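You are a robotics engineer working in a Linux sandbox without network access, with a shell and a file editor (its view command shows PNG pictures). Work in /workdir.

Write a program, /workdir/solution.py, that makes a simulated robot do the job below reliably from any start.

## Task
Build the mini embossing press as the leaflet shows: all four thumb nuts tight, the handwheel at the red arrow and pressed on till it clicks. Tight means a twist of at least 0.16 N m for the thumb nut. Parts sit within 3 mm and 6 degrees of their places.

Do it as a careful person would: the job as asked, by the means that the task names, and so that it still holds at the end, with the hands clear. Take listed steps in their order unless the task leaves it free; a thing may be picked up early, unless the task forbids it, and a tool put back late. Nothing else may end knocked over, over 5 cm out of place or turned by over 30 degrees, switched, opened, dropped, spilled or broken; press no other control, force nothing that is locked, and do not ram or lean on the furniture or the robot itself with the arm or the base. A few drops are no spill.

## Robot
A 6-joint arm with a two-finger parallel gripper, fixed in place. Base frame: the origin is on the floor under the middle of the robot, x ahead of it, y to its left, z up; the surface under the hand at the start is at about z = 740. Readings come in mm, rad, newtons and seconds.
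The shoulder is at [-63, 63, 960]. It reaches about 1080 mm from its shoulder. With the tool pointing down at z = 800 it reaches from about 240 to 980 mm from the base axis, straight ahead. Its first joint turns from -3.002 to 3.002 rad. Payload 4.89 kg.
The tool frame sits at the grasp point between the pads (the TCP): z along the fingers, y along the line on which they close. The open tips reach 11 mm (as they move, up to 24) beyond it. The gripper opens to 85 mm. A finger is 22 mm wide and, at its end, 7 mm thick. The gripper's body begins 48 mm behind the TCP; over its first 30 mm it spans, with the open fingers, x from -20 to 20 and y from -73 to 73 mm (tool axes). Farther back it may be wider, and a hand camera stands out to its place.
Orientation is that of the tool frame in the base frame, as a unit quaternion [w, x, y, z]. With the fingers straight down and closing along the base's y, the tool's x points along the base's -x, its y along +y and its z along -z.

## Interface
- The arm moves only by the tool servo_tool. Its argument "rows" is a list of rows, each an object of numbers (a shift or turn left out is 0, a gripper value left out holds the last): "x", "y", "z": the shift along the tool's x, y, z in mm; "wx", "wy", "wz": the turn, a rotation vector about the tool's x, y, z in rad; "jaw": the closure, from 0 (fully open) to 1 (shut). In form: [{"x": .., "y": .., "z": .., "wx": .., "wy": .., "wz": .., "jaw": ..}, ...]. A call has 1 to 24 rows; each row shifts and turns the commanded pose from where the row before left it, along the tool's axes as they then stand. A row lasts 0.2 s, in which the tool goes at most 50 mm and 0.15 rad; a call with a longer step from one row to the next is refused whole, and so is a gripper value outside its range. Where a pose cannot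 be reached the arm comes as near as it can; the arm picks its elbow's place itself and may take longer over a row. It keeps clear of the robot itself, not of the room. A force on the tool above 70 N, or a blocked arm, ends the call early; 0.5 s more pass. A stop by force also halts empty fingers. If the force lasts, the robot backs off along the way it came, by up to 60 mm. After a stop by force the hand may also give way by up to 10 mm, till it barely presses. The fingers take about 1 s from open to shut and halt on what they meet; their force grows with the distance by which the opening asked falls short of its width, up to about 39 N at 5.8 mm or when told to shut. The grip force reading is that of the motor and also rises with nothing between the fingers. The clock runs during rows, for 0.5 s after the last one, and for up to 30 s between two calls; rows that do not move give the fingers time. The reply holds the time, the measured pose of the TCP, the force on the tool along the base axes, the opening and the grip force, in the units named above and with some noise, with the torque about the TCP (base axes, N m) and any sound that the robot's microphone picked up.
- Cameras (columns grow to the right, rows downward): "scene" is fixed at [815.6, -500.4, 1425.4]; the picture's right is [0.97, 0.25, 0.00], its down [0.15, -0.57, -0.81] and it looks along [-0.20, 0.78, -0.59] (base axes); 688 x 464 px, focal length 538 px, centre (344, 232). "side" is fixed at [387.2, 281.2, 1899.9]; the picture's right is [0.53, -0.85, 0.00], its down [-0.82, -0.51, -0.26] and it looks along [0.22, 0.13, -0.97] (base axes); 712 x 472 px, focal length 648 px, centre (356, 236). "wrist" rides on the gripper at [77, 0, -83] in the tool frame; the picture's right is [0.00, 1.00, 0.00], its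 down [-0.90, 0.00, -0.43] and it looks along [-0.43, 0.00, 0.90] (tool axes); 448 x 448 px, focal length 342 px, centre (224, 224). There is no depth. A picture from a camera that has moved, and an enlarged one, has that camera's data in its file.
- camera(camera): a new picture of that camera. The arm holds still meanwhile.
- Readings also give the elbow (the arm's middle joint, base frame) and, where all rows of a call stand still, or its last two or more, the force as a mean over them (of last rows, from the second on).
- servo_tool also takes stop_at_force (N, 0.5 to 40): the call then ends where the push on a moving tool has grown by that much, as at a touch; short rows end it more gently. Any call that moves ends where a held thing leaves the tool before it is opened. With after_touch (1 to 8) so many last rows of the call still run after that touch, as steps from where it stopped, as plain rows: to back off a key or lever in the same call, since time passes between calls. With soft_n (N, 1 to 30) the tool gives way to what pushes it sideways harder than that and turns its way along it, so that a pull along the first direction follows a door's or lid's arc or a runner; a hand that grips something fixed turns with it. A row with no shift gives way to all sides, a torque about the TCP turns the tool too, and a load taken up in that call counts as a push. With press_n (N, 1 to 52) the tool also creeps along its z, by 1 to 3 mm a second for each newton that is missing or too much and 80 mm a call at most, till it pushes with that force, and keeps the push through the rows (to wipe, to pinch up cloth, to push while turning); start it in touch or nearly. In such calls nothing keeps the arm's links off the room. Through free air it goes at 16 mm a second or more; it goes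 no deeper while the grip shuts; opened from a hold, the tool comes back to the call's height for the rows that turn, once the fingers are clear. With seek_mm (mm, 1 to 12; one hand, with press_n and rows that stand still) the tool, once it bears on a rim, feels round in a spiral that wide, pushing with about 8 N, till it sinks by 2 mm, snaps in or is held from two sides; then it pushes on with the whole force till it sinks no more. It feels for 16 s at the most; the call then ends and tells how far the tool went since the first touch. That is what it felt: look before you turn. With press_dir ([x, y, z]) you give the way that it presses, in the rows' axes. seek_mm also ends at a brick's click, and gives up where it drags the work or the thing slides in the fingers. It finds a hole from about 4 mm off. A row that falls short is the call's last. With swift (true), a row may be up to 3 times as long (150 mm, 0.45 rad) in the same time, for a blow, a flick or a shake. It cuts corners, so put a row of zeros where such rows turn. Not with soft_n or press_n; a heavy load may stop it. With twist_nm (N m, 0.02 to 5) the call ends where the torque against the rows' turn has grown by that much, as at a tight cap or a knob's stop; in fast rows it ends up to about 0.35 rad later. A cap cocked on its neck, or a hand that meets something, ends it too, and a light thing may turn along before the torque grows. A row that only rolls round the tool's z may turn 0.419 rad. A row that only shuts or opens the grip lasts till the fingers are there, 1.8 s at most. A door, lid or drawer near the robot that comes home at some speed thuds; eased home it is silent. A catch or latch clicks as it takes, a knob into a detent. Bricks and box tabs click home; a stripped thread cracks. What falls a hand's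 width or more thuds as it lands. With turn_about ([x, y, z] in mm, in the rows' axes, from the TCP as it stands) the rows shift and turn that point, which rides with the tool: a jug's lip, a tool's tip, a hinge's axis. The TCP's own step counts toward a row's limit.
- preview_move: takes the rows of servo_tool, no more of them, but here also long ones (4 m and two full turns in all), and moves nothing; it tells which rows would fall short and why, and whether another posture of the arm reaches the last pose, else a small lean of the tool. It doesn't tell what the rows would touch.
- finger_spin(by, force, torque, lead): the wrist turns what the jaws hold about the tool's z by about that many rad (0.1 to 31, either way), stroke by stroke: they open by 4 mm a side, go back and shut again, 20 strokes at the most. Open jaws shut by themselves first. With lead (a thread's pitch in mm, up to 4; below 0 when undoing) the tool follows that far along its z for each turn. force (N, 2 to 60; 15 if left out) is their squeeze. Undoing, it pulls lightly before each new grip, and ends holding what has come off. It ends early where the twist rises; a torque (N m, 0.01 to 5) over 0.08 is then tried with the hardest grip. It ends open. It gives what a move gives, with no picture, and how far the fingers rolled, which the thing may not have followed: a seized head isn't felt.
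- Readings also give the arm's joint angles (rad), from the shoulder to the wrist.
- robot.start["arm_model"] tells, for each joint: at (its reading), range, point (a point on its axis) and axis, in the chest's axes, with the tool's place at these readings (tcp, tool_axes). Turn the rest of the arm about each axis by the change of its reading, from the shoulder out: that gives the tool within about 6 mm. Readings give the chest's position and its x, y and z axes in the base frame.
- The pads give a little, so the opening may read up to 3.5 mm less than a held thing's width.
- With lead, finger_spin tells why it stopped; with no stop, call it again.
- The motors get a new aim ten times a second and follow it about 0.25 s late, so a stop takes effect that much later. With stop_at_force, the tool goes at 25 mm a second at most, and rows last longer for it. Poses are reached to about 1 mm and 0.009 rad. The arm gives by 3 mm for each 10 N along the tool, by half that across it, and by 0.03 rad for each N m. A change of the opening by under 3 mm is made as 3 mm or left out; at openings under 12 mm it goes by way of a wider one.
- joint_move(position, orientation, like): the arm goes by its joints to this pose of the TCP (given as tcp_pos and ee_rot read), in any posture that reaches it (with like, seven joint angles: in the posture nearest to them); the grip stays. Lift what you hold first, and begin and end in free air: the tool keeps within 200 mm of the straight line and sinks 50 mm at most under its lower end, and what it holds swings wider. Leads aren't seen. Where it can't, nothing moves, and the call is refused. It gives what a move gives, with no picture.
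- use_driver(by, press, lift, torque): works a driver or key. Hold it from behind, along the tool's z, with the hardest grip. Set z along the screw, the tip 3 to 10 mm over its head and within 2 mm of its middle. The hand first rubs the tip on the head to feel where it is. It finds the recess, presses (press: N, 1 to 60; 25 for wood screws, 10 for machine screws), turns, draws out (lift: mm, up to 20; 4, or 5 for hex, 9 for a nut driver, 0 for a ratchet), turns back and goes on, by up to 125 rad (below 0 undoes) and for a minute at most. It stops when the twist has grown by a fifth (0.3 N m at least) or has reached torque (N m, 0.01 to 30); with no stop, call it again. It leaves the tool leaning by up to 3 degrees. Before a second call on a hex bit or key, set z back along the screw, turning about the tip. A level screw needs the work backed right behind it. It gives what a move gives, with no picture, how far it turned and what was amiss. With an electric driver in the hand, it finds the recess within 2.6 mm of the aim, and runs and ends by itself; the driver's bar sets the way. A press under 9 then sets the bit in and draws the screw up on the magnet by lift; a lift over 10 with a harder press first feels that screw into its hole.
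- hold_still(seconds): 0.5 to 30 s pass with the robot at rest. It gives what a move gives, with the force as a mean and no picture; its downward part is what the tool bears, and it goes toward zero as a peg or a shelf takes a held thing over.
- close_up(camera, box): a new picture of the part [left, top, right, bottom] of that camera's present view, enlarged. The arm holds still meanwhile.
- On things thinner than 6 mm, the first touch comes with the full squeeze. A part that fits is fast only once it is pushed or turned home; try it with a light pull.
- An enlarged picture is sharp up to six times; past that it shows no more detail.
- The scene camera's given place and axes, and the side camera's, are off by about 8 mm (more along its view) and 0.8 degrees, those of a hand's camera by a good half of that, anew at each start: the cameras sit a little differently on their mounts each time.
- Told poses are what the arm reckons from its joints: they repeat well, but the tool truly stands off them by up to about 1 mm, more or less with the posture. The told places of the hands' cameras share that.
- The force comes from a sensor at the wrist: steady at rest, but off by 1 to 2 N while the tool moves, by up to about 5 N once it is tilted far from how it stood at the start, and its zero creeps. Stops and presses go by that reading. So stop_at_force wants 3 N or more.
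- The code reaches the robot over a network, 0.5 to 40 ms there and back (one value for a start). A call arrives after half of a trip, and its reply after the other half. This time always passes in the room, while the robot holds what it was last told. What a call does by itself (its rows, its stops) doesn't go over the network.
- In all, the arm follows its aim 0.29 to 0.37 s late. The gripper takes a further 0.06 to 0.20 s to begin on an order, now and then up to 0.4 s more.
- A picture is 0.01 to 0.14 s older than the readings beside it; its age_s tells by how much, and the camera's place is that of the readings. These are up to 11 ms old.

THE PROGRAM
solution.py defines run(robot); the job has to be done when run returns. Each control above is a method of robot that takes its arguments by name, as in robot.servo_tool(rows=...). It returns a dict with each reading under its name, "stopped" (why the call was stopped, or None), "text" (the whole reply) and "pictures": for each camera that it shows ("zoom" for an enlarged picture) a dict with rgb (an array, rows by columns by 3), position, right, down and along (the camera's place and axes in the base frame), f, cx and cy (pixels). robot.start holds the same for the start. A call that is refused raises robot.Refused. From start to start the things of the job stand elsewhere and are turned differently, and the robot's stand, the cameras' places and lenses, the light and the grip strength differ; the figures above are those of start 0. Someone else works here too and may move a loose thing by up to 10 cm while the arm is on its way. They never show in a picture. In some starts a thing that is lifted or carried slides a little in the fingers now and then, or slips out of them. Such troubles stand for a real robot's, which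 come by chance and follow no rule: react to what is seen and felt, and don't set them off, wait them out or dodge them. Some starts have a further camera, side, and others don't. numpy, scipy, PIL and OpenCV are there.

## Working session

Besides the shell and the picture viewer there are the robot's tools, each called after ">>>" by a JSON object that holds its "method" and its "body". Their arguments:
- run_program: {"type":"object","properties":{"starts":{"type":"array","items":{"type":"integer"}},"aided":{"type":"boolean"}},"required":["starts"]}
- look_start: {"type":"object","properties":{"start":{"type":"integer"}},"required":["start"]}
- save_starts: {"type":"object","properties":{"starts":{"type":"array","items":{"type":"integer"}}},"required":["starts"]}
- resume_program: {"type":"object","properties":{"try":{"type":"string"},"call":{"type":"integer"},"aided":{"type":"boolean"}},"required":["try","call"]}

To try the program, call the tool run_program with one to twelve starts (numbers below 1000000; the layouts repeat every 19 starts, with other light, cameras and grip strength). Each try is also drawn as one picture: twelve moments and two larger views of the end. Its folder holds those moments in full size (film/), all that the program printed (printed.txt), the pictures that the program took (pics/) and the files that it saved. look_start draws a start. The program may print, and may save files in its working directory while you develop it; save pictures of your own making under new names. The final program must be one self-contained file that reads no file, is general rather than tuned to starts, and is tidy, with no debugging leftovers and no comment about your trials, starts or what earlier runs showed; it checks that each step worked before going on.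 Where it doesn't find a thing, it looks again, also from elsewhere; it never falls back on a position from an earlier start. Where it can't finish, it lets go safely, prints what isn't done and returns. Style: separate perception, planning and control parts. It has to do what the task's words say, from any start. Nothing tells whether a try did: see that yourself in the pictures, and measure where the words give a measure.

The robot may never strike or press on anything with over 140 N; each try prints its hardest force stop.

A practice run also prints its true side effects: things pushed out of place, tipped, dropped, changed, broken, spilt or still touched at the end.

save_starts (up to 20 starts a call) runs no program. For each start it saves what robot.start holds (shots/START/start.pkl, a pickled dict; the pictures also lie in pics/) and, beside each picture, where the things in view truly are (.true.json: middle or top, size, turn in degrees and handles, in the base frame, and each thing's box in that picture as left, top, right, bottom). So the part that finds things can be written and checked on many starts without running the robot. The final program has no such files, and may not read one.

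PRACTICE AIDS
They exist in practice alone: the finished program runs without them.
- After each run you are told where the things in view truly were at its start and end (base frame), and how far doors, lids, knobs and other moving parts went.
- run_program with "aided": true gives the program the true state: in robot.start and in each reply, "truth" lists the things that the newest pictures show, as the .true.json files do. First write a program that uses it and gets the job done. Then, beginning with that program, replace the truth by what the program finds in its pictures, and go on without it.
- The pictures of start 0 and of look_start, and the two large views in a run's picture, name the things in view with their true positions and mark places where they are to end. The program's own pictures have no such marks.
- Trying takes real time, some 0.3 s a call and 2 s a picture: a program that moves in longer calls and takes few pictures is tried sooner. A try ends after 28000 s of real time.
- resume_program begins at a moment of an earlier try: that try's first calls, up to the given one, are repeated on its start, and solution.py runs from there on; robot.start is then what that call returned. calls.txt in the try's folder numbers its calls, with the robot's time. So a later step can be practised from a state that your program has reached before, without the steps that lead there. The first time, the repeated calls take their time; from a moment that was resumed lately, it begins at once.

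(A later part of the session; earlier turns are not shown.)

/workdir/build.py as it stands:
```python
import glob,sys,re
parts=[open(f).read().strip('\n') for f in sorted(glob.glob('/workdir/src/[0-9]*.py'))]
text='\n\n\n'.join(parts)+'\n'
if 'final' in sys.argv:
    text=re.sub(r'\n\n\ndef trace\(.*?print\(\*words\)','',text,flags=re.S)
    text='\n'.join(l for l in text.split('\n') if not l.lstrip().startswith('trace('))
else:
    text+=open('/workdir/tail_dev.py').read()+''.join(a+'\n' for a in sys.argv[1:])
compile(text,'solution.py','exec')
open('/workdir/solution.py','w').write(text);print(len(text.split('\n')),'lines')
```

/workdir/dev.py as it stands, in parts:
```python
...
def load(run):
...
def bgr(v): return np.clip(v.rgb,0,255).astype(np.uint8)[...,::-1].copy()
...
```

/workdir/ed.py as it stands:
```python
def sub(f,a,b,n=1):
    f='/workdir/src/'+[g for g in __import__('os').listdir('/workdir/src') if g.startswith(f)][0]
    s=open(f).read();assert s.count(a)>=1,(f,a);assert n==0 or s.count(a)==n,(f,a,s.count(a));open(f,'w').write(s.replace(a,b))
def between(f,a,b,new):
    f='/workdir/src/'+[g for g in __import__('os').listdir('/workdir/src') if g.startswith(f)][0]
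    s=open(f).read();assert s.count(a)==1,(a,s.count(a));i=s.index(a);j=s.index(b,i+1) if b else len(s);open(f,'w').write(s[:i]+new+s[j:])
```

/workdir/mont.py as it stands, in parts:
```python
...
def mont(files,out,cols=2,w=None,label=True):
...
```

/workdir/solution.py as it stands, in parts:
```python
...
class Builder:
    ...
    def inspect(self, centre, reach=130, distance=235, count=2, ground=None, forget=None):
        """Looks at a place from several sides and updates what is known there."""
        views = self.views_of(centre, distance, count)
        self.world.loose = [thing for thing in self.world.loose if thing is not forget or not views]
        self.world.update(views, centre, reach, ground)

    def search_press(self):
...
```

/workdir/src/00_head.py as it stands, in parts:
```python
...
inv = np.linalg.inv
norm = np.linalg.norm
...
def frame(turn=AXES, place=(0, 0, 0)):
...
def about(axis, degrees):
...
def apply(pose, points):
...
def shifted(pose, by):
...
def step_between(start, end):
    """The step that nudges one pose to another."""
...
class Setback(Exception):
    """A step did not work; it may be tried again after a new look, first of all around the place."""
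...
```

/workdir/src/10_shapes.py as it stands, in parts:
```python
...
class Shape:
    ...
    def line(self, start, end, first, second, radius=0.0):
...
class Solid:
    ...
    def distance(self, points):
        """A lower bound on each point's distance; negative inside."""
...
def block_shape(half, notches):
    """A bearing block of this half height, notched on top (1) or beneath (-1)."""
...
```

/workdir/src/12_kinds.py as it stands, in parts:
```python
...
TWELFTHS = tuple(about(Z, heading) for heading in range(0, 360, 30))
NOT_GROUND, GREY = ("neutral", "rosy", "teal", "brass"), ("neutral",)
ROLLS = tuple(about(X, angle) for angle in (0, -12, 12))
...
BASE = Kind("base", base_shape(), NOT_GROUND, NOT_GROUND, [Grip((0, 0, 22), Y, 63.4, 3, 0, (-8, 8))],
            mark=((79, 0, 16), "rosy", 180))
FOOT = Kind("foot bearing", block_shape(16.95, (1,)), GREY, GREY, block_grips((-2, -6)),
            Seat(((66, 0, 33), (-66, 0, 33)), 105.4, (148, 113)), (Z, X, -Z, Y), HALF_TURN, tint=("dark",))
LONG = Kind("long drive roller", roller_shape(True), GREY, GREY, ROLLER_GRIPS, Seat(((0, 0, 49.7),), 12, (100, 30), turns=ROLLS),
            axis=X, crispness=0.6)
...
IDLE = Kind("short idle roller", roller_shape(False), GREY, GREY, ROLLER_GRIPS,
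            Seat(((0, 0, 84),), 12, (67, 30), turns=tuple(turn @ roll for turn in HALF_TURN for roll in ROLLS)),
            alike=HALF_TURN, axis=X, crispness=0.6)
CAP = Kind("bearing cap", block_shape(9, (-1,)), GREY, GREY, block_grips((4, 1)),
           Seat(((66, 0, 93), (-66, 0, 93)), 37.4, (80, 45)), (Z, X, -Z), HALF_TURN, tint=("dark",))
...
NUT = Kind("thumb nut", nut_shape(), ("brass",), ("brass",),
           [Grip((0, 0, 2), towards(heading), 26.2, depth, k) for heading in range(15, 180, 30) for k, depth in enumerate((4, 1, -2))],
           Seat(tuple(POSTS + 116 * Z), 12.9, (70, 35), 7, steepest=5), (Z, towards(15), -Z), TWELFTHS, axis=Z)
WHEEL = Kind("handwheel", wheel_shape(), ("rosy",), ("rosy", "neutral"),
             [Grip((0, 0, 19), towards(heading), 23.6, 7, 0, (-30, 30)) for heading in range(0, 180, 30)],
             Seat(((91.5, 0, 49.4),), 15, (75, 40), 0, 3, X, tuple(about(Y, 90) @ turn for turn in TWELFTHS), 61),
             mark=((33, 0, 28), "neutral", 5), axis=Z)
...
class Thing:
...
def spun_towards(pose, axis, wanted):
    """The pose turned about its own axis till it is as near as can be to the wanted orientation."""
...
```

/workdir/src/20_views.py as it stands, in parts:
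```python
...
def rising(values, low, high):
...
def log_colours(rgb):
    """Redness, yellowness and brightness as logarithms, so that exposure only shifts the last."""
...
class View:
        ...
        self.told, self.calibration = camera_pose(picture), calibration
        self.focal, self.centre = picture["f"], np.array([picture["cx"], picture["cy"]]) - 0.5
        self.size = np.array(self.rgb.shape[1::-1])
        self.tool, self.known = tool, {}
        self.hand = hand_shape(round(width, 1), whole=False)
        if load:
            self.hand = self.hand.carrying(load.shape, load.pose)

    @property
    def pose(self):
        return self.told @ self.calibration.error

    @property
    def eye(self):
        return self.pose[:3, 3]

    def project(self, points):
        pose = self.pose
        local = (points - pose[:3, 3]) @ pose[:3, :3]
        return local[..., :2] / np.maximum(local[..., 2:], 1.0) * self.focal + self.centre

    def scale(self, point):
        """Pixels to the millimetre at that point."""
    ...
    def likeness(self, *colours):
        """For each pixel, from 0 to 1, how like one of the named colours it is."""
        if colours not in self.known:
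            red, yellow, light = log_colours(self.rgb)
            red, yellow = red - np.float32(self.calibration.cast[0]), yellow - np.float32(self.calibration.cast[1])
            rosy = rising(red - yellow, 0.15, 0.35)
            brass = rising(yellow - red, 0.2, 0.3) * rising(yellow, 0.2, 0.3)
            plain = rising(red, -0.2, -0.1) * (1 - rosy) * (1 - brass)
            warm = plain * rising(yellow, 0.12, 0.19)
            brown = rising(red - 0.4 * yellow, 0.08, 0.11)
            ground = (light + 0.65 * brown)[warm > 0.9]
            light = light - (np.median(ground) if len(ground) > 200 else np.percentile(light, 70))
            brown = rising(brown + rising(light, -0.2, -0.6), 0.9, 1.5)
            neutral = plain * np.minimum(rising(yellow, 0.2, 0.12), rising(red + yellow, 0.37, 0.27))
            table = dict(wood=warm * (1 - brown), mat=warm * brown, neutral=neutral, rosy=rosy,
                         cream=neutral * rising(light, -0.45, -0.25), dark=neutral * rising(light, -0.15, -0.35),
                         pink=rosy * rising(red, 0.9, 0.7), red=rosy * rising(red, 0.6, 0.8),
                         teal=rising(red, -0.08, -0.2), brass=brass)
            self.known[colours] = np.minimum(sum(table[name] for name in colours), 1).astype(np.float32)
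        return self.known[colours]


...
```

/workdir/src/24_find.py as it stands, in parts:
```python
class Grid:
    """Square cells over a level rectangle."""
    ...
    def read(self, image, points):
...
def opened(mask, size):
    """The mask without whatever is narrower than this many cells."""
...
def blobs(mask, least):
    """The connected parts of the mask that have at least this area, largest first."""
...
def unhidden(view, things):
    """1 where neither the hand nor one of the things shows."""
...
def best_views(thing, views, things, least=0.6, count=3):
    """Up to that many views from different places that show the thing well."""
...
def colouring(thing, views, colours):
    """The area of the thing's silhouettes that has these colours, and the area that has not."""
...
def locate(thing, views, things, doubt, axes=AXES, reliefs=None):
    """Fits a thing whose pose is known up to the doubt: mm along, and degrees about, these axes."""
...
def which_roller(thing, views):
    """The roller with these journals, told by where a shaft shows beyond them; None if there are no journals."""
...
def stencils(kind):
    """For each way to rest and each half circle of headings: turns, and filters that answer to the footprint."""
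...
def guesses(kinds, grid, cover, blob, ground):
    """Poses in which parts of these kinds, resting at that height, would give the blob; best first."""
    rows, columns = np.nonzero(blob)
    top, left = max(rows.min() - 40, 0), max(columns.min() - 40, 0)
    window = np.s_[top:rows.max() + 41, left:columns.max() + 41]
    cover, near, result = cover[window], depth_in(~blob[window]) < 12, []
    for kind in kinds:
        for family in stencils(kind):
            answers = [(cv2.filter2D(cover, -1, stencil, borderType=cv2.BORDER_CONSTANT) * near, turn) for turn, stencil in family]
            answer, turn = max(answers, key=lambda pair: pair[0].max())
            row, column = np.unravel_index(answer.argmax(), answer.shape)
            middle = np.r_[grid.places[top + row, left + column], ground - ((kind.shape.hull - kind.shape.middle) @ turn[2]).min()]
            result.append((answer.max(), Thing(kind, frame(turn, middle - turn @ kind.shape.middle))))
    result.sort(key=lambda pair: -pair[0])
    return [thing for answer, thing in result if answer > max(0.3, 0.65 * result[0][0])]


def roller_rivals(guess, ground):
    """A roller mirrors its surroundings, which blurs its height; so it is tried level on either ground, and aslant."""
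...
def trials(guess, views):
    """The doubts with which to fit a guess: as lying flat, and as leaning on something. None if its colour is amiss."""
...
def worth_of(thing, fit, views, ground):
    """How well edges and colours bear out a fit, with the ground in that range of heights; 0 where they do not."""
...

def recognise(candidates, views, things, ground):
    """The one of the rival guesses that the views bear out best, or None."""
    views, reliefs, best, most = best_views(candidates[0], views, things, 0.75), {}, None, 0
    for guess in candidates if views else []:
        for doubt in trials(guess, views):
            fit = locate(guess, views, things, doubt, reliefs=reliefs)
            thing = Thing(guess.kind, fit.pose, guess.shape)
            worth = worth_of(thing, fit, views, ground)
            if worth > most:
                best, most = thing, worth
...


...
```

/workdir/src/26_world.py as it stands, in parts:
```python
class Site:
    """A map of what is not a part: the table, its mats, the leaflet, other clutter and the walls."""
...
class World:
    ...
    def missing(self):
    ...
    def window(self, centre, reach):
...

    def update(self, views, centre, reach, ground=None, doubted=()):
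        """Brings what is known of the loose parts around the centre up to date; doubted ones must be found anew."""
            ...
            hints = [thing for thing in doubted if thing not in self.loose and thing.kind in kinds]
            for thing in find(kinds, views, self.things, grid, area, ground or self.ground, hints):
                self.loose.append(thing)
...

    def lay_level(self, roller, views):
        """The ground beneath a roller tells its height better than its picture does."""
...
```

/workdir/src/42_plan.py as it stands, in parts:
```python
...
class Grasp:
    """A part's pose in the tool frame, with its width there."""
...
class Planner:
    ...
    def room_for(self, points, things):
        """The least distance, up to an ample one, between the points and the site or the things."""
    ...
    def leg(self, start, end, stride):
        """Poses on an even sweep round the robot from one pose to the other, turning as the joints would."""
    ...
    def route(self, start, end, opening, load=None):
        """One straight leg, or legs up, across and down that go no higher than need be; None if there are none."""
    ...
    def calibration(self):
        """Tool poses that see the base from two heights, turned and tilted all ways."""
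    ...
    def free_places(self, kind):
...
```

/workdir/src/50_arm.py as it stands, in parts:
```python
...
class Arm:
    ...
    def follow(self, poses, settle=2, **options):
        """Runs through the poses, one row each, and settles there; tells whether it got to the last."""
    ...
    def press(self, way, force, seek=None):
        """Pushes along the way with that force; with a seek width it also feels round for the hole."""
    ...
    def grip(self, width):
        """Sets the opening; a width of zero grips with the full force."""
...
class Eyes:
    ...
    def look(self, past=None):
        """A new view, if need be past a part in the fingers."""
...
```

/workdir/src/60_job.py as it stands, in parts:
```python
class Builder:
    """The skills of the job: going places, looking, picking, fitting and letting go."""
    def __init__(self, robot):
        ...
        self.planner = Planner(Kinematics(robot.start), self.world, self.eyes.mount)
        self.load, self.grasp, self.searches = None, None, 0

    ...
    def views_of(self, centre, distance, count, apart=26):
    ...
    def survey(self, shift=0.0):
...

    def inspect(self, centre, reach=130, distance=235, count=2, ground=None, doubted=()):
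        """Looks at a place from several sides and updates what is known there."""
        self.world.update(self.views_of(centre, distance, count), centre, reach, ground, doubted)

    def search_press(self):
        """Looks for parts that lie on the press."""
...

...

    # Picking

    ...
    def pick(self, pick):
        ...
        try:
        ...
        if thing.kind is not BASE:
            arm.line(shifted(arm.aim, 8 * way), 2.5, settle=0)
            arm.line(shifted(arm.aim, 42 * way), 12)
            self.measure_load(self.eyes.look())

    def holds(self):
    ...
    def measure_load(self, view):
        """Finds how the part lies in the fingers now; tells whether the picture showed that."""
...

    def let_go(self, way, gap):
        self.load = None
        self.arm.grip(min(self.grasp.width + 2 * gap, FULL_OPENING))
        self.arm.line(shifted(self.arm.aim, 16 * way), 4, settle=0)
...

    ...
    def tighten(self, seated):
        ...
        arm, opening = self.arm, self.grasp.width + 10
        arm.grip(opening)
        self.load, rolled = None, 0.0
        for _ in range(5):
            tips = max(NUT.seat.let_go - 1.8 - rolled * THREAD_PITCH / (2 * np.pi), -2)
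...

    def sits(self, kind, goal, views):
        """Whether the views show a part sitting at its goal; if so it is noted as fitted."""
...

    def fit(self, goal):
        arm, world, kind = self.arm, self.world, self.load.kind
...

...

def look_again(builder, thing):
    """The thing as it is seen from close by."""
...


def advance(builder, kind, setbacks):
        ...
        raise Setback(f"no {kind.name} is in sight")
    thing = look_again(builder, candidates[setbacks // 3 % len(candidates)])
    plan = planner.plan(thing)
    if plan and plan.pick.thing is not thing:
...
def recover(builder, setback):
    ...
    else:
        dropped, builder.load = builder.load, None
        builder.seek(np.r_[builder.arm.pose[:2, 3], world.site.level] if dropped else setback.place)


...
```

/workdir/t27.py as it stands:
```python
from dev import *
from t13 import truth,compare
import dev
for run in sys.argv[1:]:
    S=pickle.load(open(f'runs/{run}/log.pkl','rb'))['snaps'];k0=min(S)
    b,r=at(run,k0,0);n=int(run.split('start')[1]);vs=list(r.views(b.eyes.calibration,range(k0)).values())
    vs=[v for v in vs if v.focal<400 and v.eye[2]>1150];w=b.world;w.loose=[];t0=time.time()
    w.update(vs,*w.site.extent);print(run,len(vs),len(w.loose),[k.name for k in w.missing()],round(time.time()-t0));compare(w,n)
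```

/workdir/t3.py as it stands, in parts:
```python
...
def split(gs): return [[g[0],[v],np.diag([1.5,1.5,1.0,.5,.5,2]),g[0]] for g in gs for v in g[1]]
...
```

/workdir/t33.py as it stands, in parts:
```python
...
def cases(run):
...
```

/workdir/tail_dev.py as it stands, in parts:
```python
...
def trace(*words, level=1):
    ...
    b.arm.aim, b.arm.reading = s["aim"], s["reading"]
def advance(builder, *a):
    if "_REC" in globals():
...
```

```bash
cd /workdir && cat > t37.py <<'E'
from t33 import *
ims=[]
for a in sys.argv[1:]:
    run,k0=a.split(':')
    for k,b,t,vs in cases(run):
        if k==int(k0):
            v=vs[0];c=v.project(t.centre).astype(int);W=np.s_[c[1]-70:c[1]+70,c[0]-70:c[0]+70]
            red,yel,li=log_colours(v.rgb);red=red-v.calibration.cast[0];yel=yel-v.calibration.cast[1]
            ims+=[cv2.resize(x,None,fx=3,fy=3,interpolation=0) for x in (np.clip(bgr(v)[W]*2.2,0,255).astype(np.uint8),(np.dstack([v.likeness('wood'),v.likeness('mat'),v.likeness(*GREY)])[W]*255).astype(np.uint8))]
            col=np.s_[c[1]-26:c[1]+22:3,c[0]-25]
            print(a,'\nred',red[col],'\nyel',yel[col],'\nlig',li[col])
            break
mont(ims,'v/a.png',4,400)
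E
python t37.py 026_start25:301 026_start34:371 026_start33:388 026_start30:290
```

```text
026_start25:301 
red [0.19 0.19 0.19 0.18 0.18 0.17 0.16 0.16 0.14 0.11 0.06 0.04 0.03 0.02 0.02 0.03] 
yel [ 0.3   0.3   0.3   0.3   0.3   0.29  0.25  0.23  0.17  0.12  0.   -0.02  0.    0.01  0.01  0.  ] 
lig [4.67 4.65 4.61 4.56 4.47 4.35 4.22 3.59 3.61 3.72 3.89 3.91 3.91 3.93 3.93 3.93]
026_start34:371 
red [ 0.13  0.14  0.14  0.13  0.12  0.15  0.1   0.01  0.02 -0.    0.08  0.05  0.07 -0.01  0.01  0.14] 
yel [ 0.23  0.22  0.22  0.21  0.2   0.21  0.14  0.02 -0.04  0.01 -0.01 -0.03 -0.03  0.    0.05  0.19] 
lig [4.88 4.79 4.74 4.59 4.38 3.85 3.91 3.93 3.9  3.9  3.75 3.79 3.7  3.76 3.77 4.35]
026_start33:388 
red [0.16 0.15 0.15 0.15 0.18 0.17 0.16 0.15 0.07 0.04 0.04 0.04 0.02 0.03 0.05 0.04] 
yel [0.25 0.25 0.24 0.26 0.27 0.27 0.28 0.22 0.06 0.01 0.   0.01 0.01 0.02 0.01 0.02] 
lig [4.38 4.38 4.32 4.23 4.05 3.86 3.24 3.35 3.49 3.58 3.59 3.59 3.58 3.58 3.55 3.58]
```

View /workdir/v/a.png

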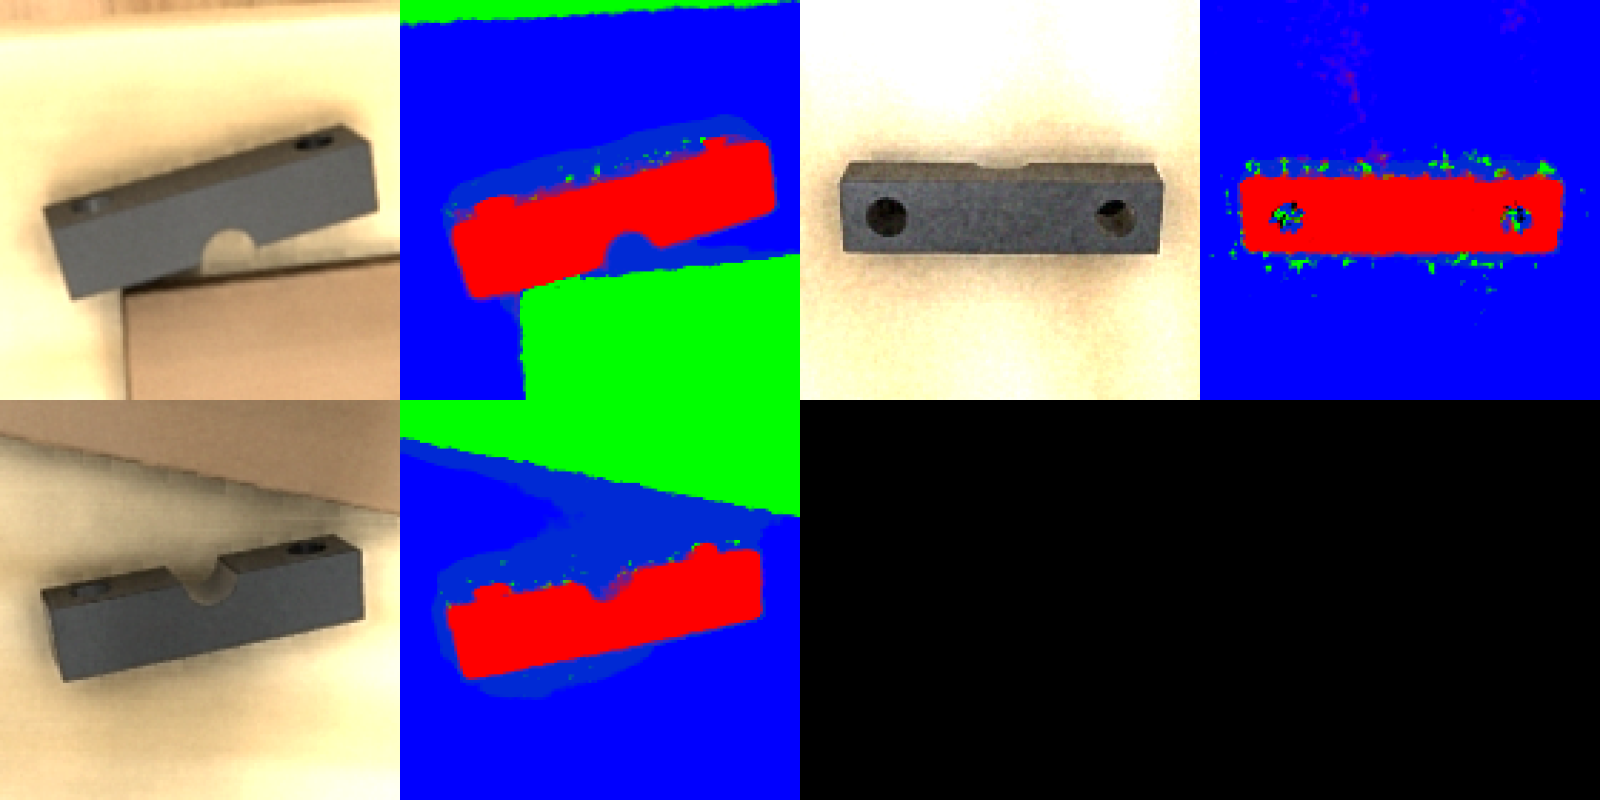

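```bash
cd /workdir && python - <<'E'
from ed import *
sub('20','''            brown = rising(brown + rising(''','''            black = rising(light + 0.55 * brown, -0.7, -0.9)
            brown = rising(brown + rising(''')
sub('20','teal=rising(red, -0.08, -0.2), brass=brass)','teal=rising(red, -0.08, -0.2), brass=brass, black=black)')
sub('20','''                         pink=rosy * rising(red, 0.9, 0.7), red=rosy * rising(red, 0.6, 0.8),
''','')
sub('12','block_shape(16.95, (1,)), GREY, GREY,','block_shape(16.95, (1,)), GREY, DARK_GREY,')
sub('12','block_shape(9, (-1,)), GREY, GREY,','block_shape(9, (-1,)), GREY, DARK_GREY,')
sub('12','''NOT_GROUND, GREY = ("neutral", "rosy", "teal", "brass"), ("neutral",)''','''NOT_GROUND, GREY, DARK_GREY = ("neutral", "rosy", "teal", "brass"), ("neutral",), ("neutral", "black")''')
E
grep -n '"pink"\|"red"' src/*.py; python t34.py 026_start25:301 026_start34:341 026_start34:371 026_start33:388| grep -v confirm | sed 's/  */ /g' | awk '/start/||$(NF-4)>0.6' | cut -c1-110 | head -70
ls runs | grep -E "^02[456]" | grep -v start35 | xargs -P2 -n1 python t33.py 2>&1 | sed 's/array//g; s/  */ /g' | cut -c1-200 | grep -- '->'
```

```text
026_start25:301
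 guess bearing cap [381. 312. 748.] [0. 0.01 1. ] 0.66 192 3448 152 1
 guess bearing cap [381. 312. 748.] [0. 0.01 1. ] 0.65 178 3447 152 1
 guess bearing cap [381. 312. 748.] [ 1. 0.01 -0. ] 0.78 271 3483 175 1
 guess bearing cap [381. 312. 748.] [ 1. 0.01 -0. ] 0.78 271 3482 175 1
 guess bearing cap [381. 312. 748.] [ 1. -0.01 0. ] 0.68 204 3483 175 1
 guess bearing cap [381. 312. 748.] [ 1. -0.01 0. ] 0.68 203 3464 167 1
 guess bearing cap [381. 312. 748.] [ 0. -0.01 -1. ] 0.63 184 3449 152 1
 guess bearing cap [381. 312. 748.] [ 0. -0.01 -1. ] 0.62 170 3449 152 1
026_start34:341
 guess bearing cap [535. 359. 748.] [-0. 0.01 1. ] 0.68 203 3309 280 0
 guess bearing cap [535. 359. 748.] [-0. 0.01 1. ] 0.68 204 3309 272 0
 guess bearing cap [535. 359. 748.] [1. 0.01 0. ] 0.78 264 3324 305 0
 guess bearing cap [535. 359. 748.] [1. 0.01 0. ] 0.78 264 3321 302 0
 guess bearing cap [535. 359. 748.] [ 1. -0.01 0. ] 0.72 220 3311 286 0
 guess bearing cap [535. 359. 748.] [ 1. -0.01 0. ] 0.72 220 3310 286 0
 guess bearing cap [535. 359. 748.] [-0. -0.01 -1. ] 0.67 204 3310 280 0
 guess bearing cap [535. 359. 748.] [-0. -0.01 -1. ] 0.67 205 3309 272 0
026_start34:371
 guess foot bearing [535. 361. 740.] [-0. 0.01 1. ] 0.68 197 3364 527 16
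 guess foot bearing [534. 362. 740.] [0.09 0.01 1. ] 0.68 220 3364 323 16
 guess foot bearing [535. 361. 740.] [-0. -0.01 -1. ] 0.74 220 3364 527 16
 guess foot bearing [534. 362. 740.] [ 0.09 -0.01 -1. ] 0.73 242 3366 322 16
 guess bearing cap [535. 361. 748.] [0. 0.01 1. ] 0.89 299 3163 153 0
 guess bearing cap [535. 361. 748.] [0. 0.01 1. ] 0.89 298 3163 153 0
 guess bearing cap [535. 361. 747.] [ 1. 0. -0.01] 0.77 213 3168 154 0
 guess bearing cap [535. 361. 747.] [ 1. 0.01 -0.01] 0.77 213 3168 154 0
 guess bearing cap [535. 361. 747.] [ 1. -0. 0.01] 0.8 229 3168 154 0
 guess bearing cap [535. 361. 747.] [ 1. -0.01 0.01] 0.8 229 3168 154 0
 guess bearing cap [535. 361. 748.] [ 0. -0.01 -1. ] 0.78 261 3163 153 0
 guess bearing cap [535. 361. 748.] [ 0. -0.01 -1. ] 0.78 261 3163 153 0
026_start33:388
 guess bearing cap [451. 638. 748.] [0. 0.01 1. ] 0.7 220 3459 125 1
 guess bearing cap [451. 638. 748.] [0. 0.01 1. ] 0.7 220 3450 133 1
 guess bearing cap [451. 638. 748.] [ 1. 0.01 -0. ] 0.71 223 3489 171 1
 guess bearing cap [451. 638. 748.] [ 1. 0.01 -0. ] 0.71 224 3489 171 1
 guess bearing cap [451. 638. 748.] [ 1. -0.01 0. ] 0.79 274 3492 171 1
 guess bearing cap [451. 638. 748.] [ 1. -0.01 0. ] 0.79 274 3492 171 1
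 guess bearing cap [451. 638. 748.] [ 0. -0.01 -1. ] 0.64 191 3468 142 1
 guess bearing cap [451. 638. 748.] [ 0. -0.01 -1. ] 0.64 190 3467 136 1
025_start28 111 foot bearing [527. 333. 786.] [-0.19 0.98 -0.01] -> []
026_start25 318 bearing cap [571. 247. 874.] [ 0.97 -0.23 0. ] -> []
026_start26 147 long drive roller [738. 76. 748.] [-0.01 0. 1. ] -> [('long drive roller', ([744., 82., 762.]), ([ 0., -0., 1.]))]
026_start33 310 double bearing [228. 752. 775.] [-0.01 -0. 1. ] -> [('double bearing', ([227., 752., 756.]), ([-0., 0., 1.]))]
026_start34 476 thumb nut [571. 621. 746.] [0.06 0.02 1. ] -> [('thumb nut', ([572., 622., 752.]), ([-0.47, 0.43, -0.77]))]
```

```bash
cd /workdir && cat > t38.py <<'E'
import pickle,glob,numpy as np,re
np.set_printoptions(precision=0,suppress=True)
for f in sorted(glob.glob('runs/0[2-9]*/log.pkl')):
    d=pickle.load(open(f,'rb'))
    if not isinstance(d,dict) or not d.get('snaps'): continue
    L=d['log'];g=None;S=d['snaps']
    for i,(n,k,r) in enumerate(L):
        if n=='servo_tool' and k['rows'][0].get('jaw')==1.0: g=i
        if 'left the tool' in str(r.get('stopped')):
            P=np.array([x[2]['tcp_pos'] for x in L[g:i+1] if 'tcp_pos' in x[2]]);s=S[max(k for k in S if k<=i)]
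            print(f.split('/')[1],i,'t',round(r['clock']-L[g][2]['clock'],1),'rise',round(P[-1,2]-P[0,2]),'side',round(np.hypot(*(P[-1,:2]-P[0,:2]))),'to press',round(np.hypot(*(P[-1,:2]-s['press'][:2,3]))),'w',L[g][2]['width'],'at',round(r['clock']))
E
python t38.py
```

```text
024_start22 83 t 2.6 rise 50 side 0 to press 162 w 18.0 at 131
024_start22 185 t 2.6 rise 49 side 0 to press 243 w 52.0 at 315
024_start22 418 t 6.4 rise 156 side 86 to press 206 w 15.9 at 695
025_start24 295 t 2.8 rise 50 side 0 to press 269 w 18.0 at 486
025_start24 316 t 6.5 rise 106 side 144 to press 148 w 18.0 at 520
025_start24 550 t 5.9 rise 143 side 335 to press 104 w 25.9 at 1233
025_start32 77 t 4.7 rise 156 side 1 to press 212 w 18.1 at 127
026_start20 208 t 4.2 rise 136 side 0 to press 531 w 52.0 at 344
026_start20 256 t 4.1 rise 157 side 2 to press 220 w 18.0 at 421
026_start20 367 t 2.5 rise 50 side 0 to press 516 w 18.0 at 596
026_start33 218 t 2.3 rise 50 side 1 to press 380 w 18.0 at 358
026_start33 278 t 2.7 rise 50 side 0 to press 311 w 18.0 at 453
026_start33 445 t 4.3 rise 145 side 1 to press 254 w 16.0 at 734
026_start34 191 t 2.3 rise 50 side 1 to press 369 w 52.0 at 323
026_start34 468 t 4.9 rise 133 side 217 to press 145 w 26.8 at 789
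```

```bash
cd /workdir && python - <<'E'
from ed import *
sub('24','''    result.sort(key=lambda pair: -pair[0])
    return [thing for answer, thing in result if answer > max(0.3, 0.65 * result[0][0])]
''','''    result.sort(key=lambda pair: -pair[0])
    return [(answer, thing) for answer, thing in result if answer > max(0.3, 0.65 * result[0][0])]
''')
sub('24','''"""Poses in which parts of these kinds, resting at that height, would give the blob; best first."""''','''"""Parts of these kinds, resting at that height, that would give the blob, each after its rating; best first."""''')
between('24','def recognise(',None,'''def recognise(candidates, views, things, ground, least_seen=0.75):
    """The worth of the rival guess that the views bear out best, and that guess as fitted; or 0 and None."""
    views, reliefs, best, most = best_views(candidates[0], views, things, least_seen), {}, None, 0
    for guess in candidates if views else []:
        for doubt in trials(guess, views):
            fit = locate(guess, views, things, doubt, reliefs=reliefs)
            thing = Thing(guess.kind, fit.pose, guess.shape)
            worth = worth_of(thing, fit, views, ground)
            if worth > most:
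                best, most = thing, worth
    return most, which_roller(Thing(IDLE, best.pose), views) if best and best.kind.axis is X else best


def marks_of(kinds, grid, cover):
    """The blobs of the cover that are large enough for a part of these kinds."""
    least = 0.3 * min((family[0][1] > 0).sum() for kind in kinds for family in stencils(kind)) * Grid.CELL ** 2
    return blobs(opened(cover > 0.5, 4), least)


def shown_height(kinds):
    """How far above its ground such a part is widest in pictures from above."""
    return 16 if BASE in kinds else 1.2 * np.mean([kind.shape.middle[2] - kind.shape.hull[:, 2].min() for kind in kinds])


def find(kinds, views, things, grid, area, ground, hints=(), like=None):
    """Yields the parts of these similar kinds that rest in that range of heights and are not among the things.

    Hints are parts as they were seen before; they compete with the new guesses.
    """
    kinds, area, things = [kind for kind in kinds if kind is not LONG], area.copy(), list(things)
    floor = np.mean(ground) + kinds[0].stand
    for _ in range(12):
        cover = grid.cover(views, [unhidden(view, things) for view in views], kinds[0].hue, floor + shown_height(kinds))[0]
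        for blob in marks_of(kinds, grid, cover * area):
            candidates = [Thing(guess.kind, guess.pose, like and like.shape) for _, guess in guesses(kinds, grid, cover, blob, floor)]
            if candidates and IDLE in kinds:
                candidates = roller_rivals(candidates[0], ground)
            candidates += [hint for hint in hints if candidates and norm(hint.centre - candidates[0].centre) < 30]
            thing = recognise(candidates, views, things, ground)[1] if candidates else None
            if thing and grid.read(area, thing.centre):
                things.append(thing)
                yield thing
                break
            area &= ~blob
        else:
            return


def leanings(thing):
    """The thing as it is, and leaning to each side."""
    angle = min(28, 1200 / thing.shape.radius)
    axes = thing.pose[:3, :3].T[np.argsort(abs(thing.pose[2, :3]))[:2]]
    turns = [AXES] + [about(axis, side * angle) for axis in axes for side in (1, -1)]
    return [Thing(thing.kind, frame(turn, thing.centre - turn @ thing.centre) @ thing.pose) for turn in turns]


def find_astray(kind, views, pieces, grid, area, level, hints):
    """Parts of the kind that may lie at any height and aslant, on or between the pieces; likeliest first."""
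    colours, rated, found = kind.tint or kind.hue, [], []
    alike = [piece for piece in pieces if np.subtract(*colouring(piece, views, colours)) > 0]
    masks = [unhidden(view, alike) for view in views]
    for floor in level + np.arange(0, 130, 12):
        cover, count = grid.cover(views, masks, colours, floor + shown_height([kind]))
        cover *= np.minimum(count / min(len(views), 2), 1)
        for blob in marks_of([kind], grid, cover * area)[:3]:
            rated += guesses([kind], grid, cover, blob, floor)
    for guess in list(hints) + [guess for _, guess in sorted(rated, key=lambda pair: -pair[0])[:10]]:
        found.append(recognise(leanings(guess), views, pieces, (level, level + 150), 0.45))
    return [thing for _, thing in sorted(found, key=lambda pair: -pair[0]) if thing and thing.kind is kind]
''')
sub('26','''    @property
    def ground(self):''','''    @property
    def pieces(self):
        """The loose parts, the base and the fitted parts, each by itself."""
        return self.loose + [Thing(BASE, self.press.pose)] + [Thing(part.kind, self.press.pose @ part.pose) for part in self.fitted]

    @property
    def ground(self):''')
sub('26','''    def lay_level(''','''    def rests(self, thing):
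        """Whether the thing bears on the ground or on another thing, and is not inside of one."""
        points = apply(thing.pose, np.r_[[thing.shape.middle], thing.shape.skin])
        gaps = np.min([piece.shape.solid.distance(apply(inv(piece.pose), points)) for piece in self.pieces], axis=0)
        return gaps[0] > -4.5 and min(gaps.min(), (points[:, 2] - self.site.ground(points)).min() - thing.kind.stand) < 4

    def add_astray(self, kind, views, centre, reach, hints=()):
        """Searches the views thoroughly for one more part of the kind, wherever it has come to rest."""
        found = find_astray(kind, views, self.pieces, *self.window(centre, reach), self.site.level, hints) if views else []
        self.loose += list(itertools.islice(filter(self.rests, found), 1))
        trace("  astray", kind.name, [(np.round(t.centre), np.round(t.pose[2, :3], 2), self.rests(t)) for t in found[:1]])

    def lay_level(''')
between('60','    def search_press(self)','    # Picking','''    def falling_line(self, kind):
        """The poses through which the part that was last in the fingers would have sunk, if it is of this kind."""
        if self.released is None or self.released.kind is not kind:
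            return []
        height = apply(self.released.pose, kind.shape.hull)[:, 2].min() - self.world.site.level
        sunk = (Thing(kind, shifted(self.released.pose, -drop * Z)) for drop in np.arange(0, max(height, 1), 12))
        return list(filter(self.world.rests, sunk))[:4]

    def seek(self, place):
        """Looks for missing parts: around the place, all over the table, and then on the press and on other parts."""
        world = self.world
        self.searches += 1
        if place is not None:
            self.inspect(place, 260, 380, 3)
        if world.missing():
            views = self.survey(5.0 * (self.searches % 3 - 1))
            world.update(views, *world.site.extent, doubted=world.loose)
            world.site = Site(views, world.things, world.site.level)
        for centre in (world.press.centre, place):
            views = self.views_of(centre, 300 + 40 * (self.searches % 3), 3, apart=35) if world.missing() and centre is not None else []
            for kind in world.missing():
                world.add_astray(kind, views, centre, 170, self.falling_line(kind))
        trace("sought; missing", [kind.name for kind in world.missing()])

''')
sub('60','self.load, self.grasp, self.searches = None, None, 0','self.load, self.grasp, self.released, self.searches = None, None, None, 0')
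sub('60','''    def let_go(self, way, gap):
        self.load = None
''','''    def unload(self):
        """Notes that the part is no longer in the fingers, and where it left them."""
        if self.load:
            self.load, self.released = None, Thing(self.load.kind, self.arm.pose @ self.load.pose)

    def let_go(self, way, gap):
        self.unload()
''')
sub('60','''        arm.grip(opening)
        self.load, rolled = None, 0.0
''','''        self.unload()
        arm.grip(opening)
        rolled = 0.0
''')
sub('60','''        dropped, builder.load = builder.load, None
        builder.seek(np.r_[builder.arm.pose[:2, 3], world.site.level] if dropped else setback.place)
''','''        place = np.r_[builder.arm.pose[:2, 3], world.site.level] if builder.load else setback.place
        builder.unload()
        builder.seek(place)
''')
sub('60','''        self.world.update(self.views_of(centre, distance, count), centre, reach, ground, doubted)
''','''        views = self.views_of(centre, distance, count)
        self.world.update(views, centre, reach, doubted)
        return views
''')
sub('60','count=2, ground=None, doubted=()):','count=2, doubted=()):')
sub('26','reach, ground=None, doubted=()):','reach, doubted=()):')
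sub('26','ground or self.ground, hints','self.ground, hints')
between('60','def look_again(','def advance(','''def look_again(builder, thing, thorough=False):
    """The thing as it is seen from close by."""
    def matches():
        return sorted((other for other in world.loose if other.kind is thing.kind and norm(other.centre - centre) < 40),
                      key=lambda other: norm(other.centre - centre))

    world, centre = builder.world, thing.centre
    views = builder.inspect(centre, count=2 + thorough, doubted=[thing])
    if views and (thorough or not matches()):
        hints = matches()[:1]
        world.loose = [other for other in world.loose if other not in hints]
        world.add_astray(thing.kind, views, centre, thing.shape.radius + 25, hints + [thing])
    if not matches():
        raise Setback(f"the {thing.kind.name} is not where it was", centre)
    return matches()[0]


''')
sub('60','''    thing = look_again(builder, candidates[setbacks // 3 % len(candidates)])
''','''    thing = look_again(builder, candidates[setbacks // 3 % len(candidates)], setbacks % 3 == 2)
    if builder.has_dropped_home(thing):
        return not planner.free_places(kind)
''')
sub('60','''    def fit(self, goal):''','''    def has_dropped_home(self, thing):
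        """Whether a part that needs no more than its weight lies in its place already; if so it is noted as fitted."""
        world, kind = self.world, thing.kind
        goals = [frame(turn, place) for place in self.planner.free_places(kind) for turn in kind.seat.turns or kind.alike]
        for goal in goals if kind not in (NUT, WHEEL) else ():
            pose = inv(world.press.pose) @ thing.pose
            miss = step_between(goal, pose if kind.axis is None else spun_towards(pose, kind.axis, goal))
            if norm(miss[:3]) < 6 and norm(miss[3:]) < 8:
                world.loose.remove(thing)
                if self.sits(kind, goal, self.views_of(thing.centre, 240, 3)):
                    return True
                world.loose.append(thing)
                break
        return False

    def fit(self, goal):''')
sub('60','''            arm.line(shifted(arm.aim, 8 * way), 2.5, settle=0)
            arm.line(shifted(arm.aim, 42 * way), 12)
            self.measure_load(self.eyes.look())
''','''            self.lift(way)
            self.measure_load(self.eyes.look())

    def lift(self, way):
        """Raises the part just gripped till it hangs free, off the posts too; lets go of it if it is caught."""
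        arm, load = self.arm, self.load
        free = arm.line(shifted(arm.aim, 8 * way), 2.5, settle=0, stop_at_force=14) and arm.line(shifted(arm.aim, 42 * way), 12)
        for _ in range(6):
            if free and self.planner.room_for(apply(arm.aim @ load.pose, load.shape.skin), [self.world.press]) < 5:
                free = arm.line(shifted(arm.aim, 20 * Z), 4, stop_at_force=14)
        if not free:
            self.let_go(way, 4)
            raise Setback(f"the {load.kind.name} is caught", self.released.centre)
''')
E
cat >> tail_dev.py <<'E'
DROPS = None   # (seed, chance, names or None, (first, last) share of the carry)
_go, _done = Builder.go, {}
def _go_dropping(self, goal, stride=45.0):
    if DROPS and self.load and self.load.kind is not BASE and stride == 32:
        name = self.load.kind.name
        key = (name, len(self.world.fitted))
        rng = _done.setdefault("rng", np.random.default_rng(DROPS[0] + int(abs(self.eyes.first["position"][0]) * 10)))
        if key not in _done and (DROPS[2] is None or any(n in name for n in DROPS[2])):
            _done[key] = 1
            legs = self.planner.route(self.arm.aim, goal, self.arm.width, self.load)
            if legs and rng.random() < DROPS[1]:
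                poses = [p for leg in legs for p in self.planner.leg(*leg, stride)]
                n = max(1, int(round(len(poses) * rng.uniform(*DROPS[3]))))
                self.arm.follow(poses[:n], 0)
                self.arm.grip(min(self.grasp.width + 8, 85))
                trace("DROP", name, np.round(self.arm.pose[:3, 3]), "to press", round(norm((self.arm.pose[:3, 3] - self.world.press.centre)[:2])))
                self.grasp = Grasp(self.grasp.hold, 999)
                raise Setback("dropped for the test")
    return _go(self, goal, stride)
Builder.go = _go_dropping
E
python t27.py 026_start36; python build.py 'DROPS=(1,0.3,None,(0.6,1.0))'
```

```text
026_start36 11 16 [] 22
2386 lines
```

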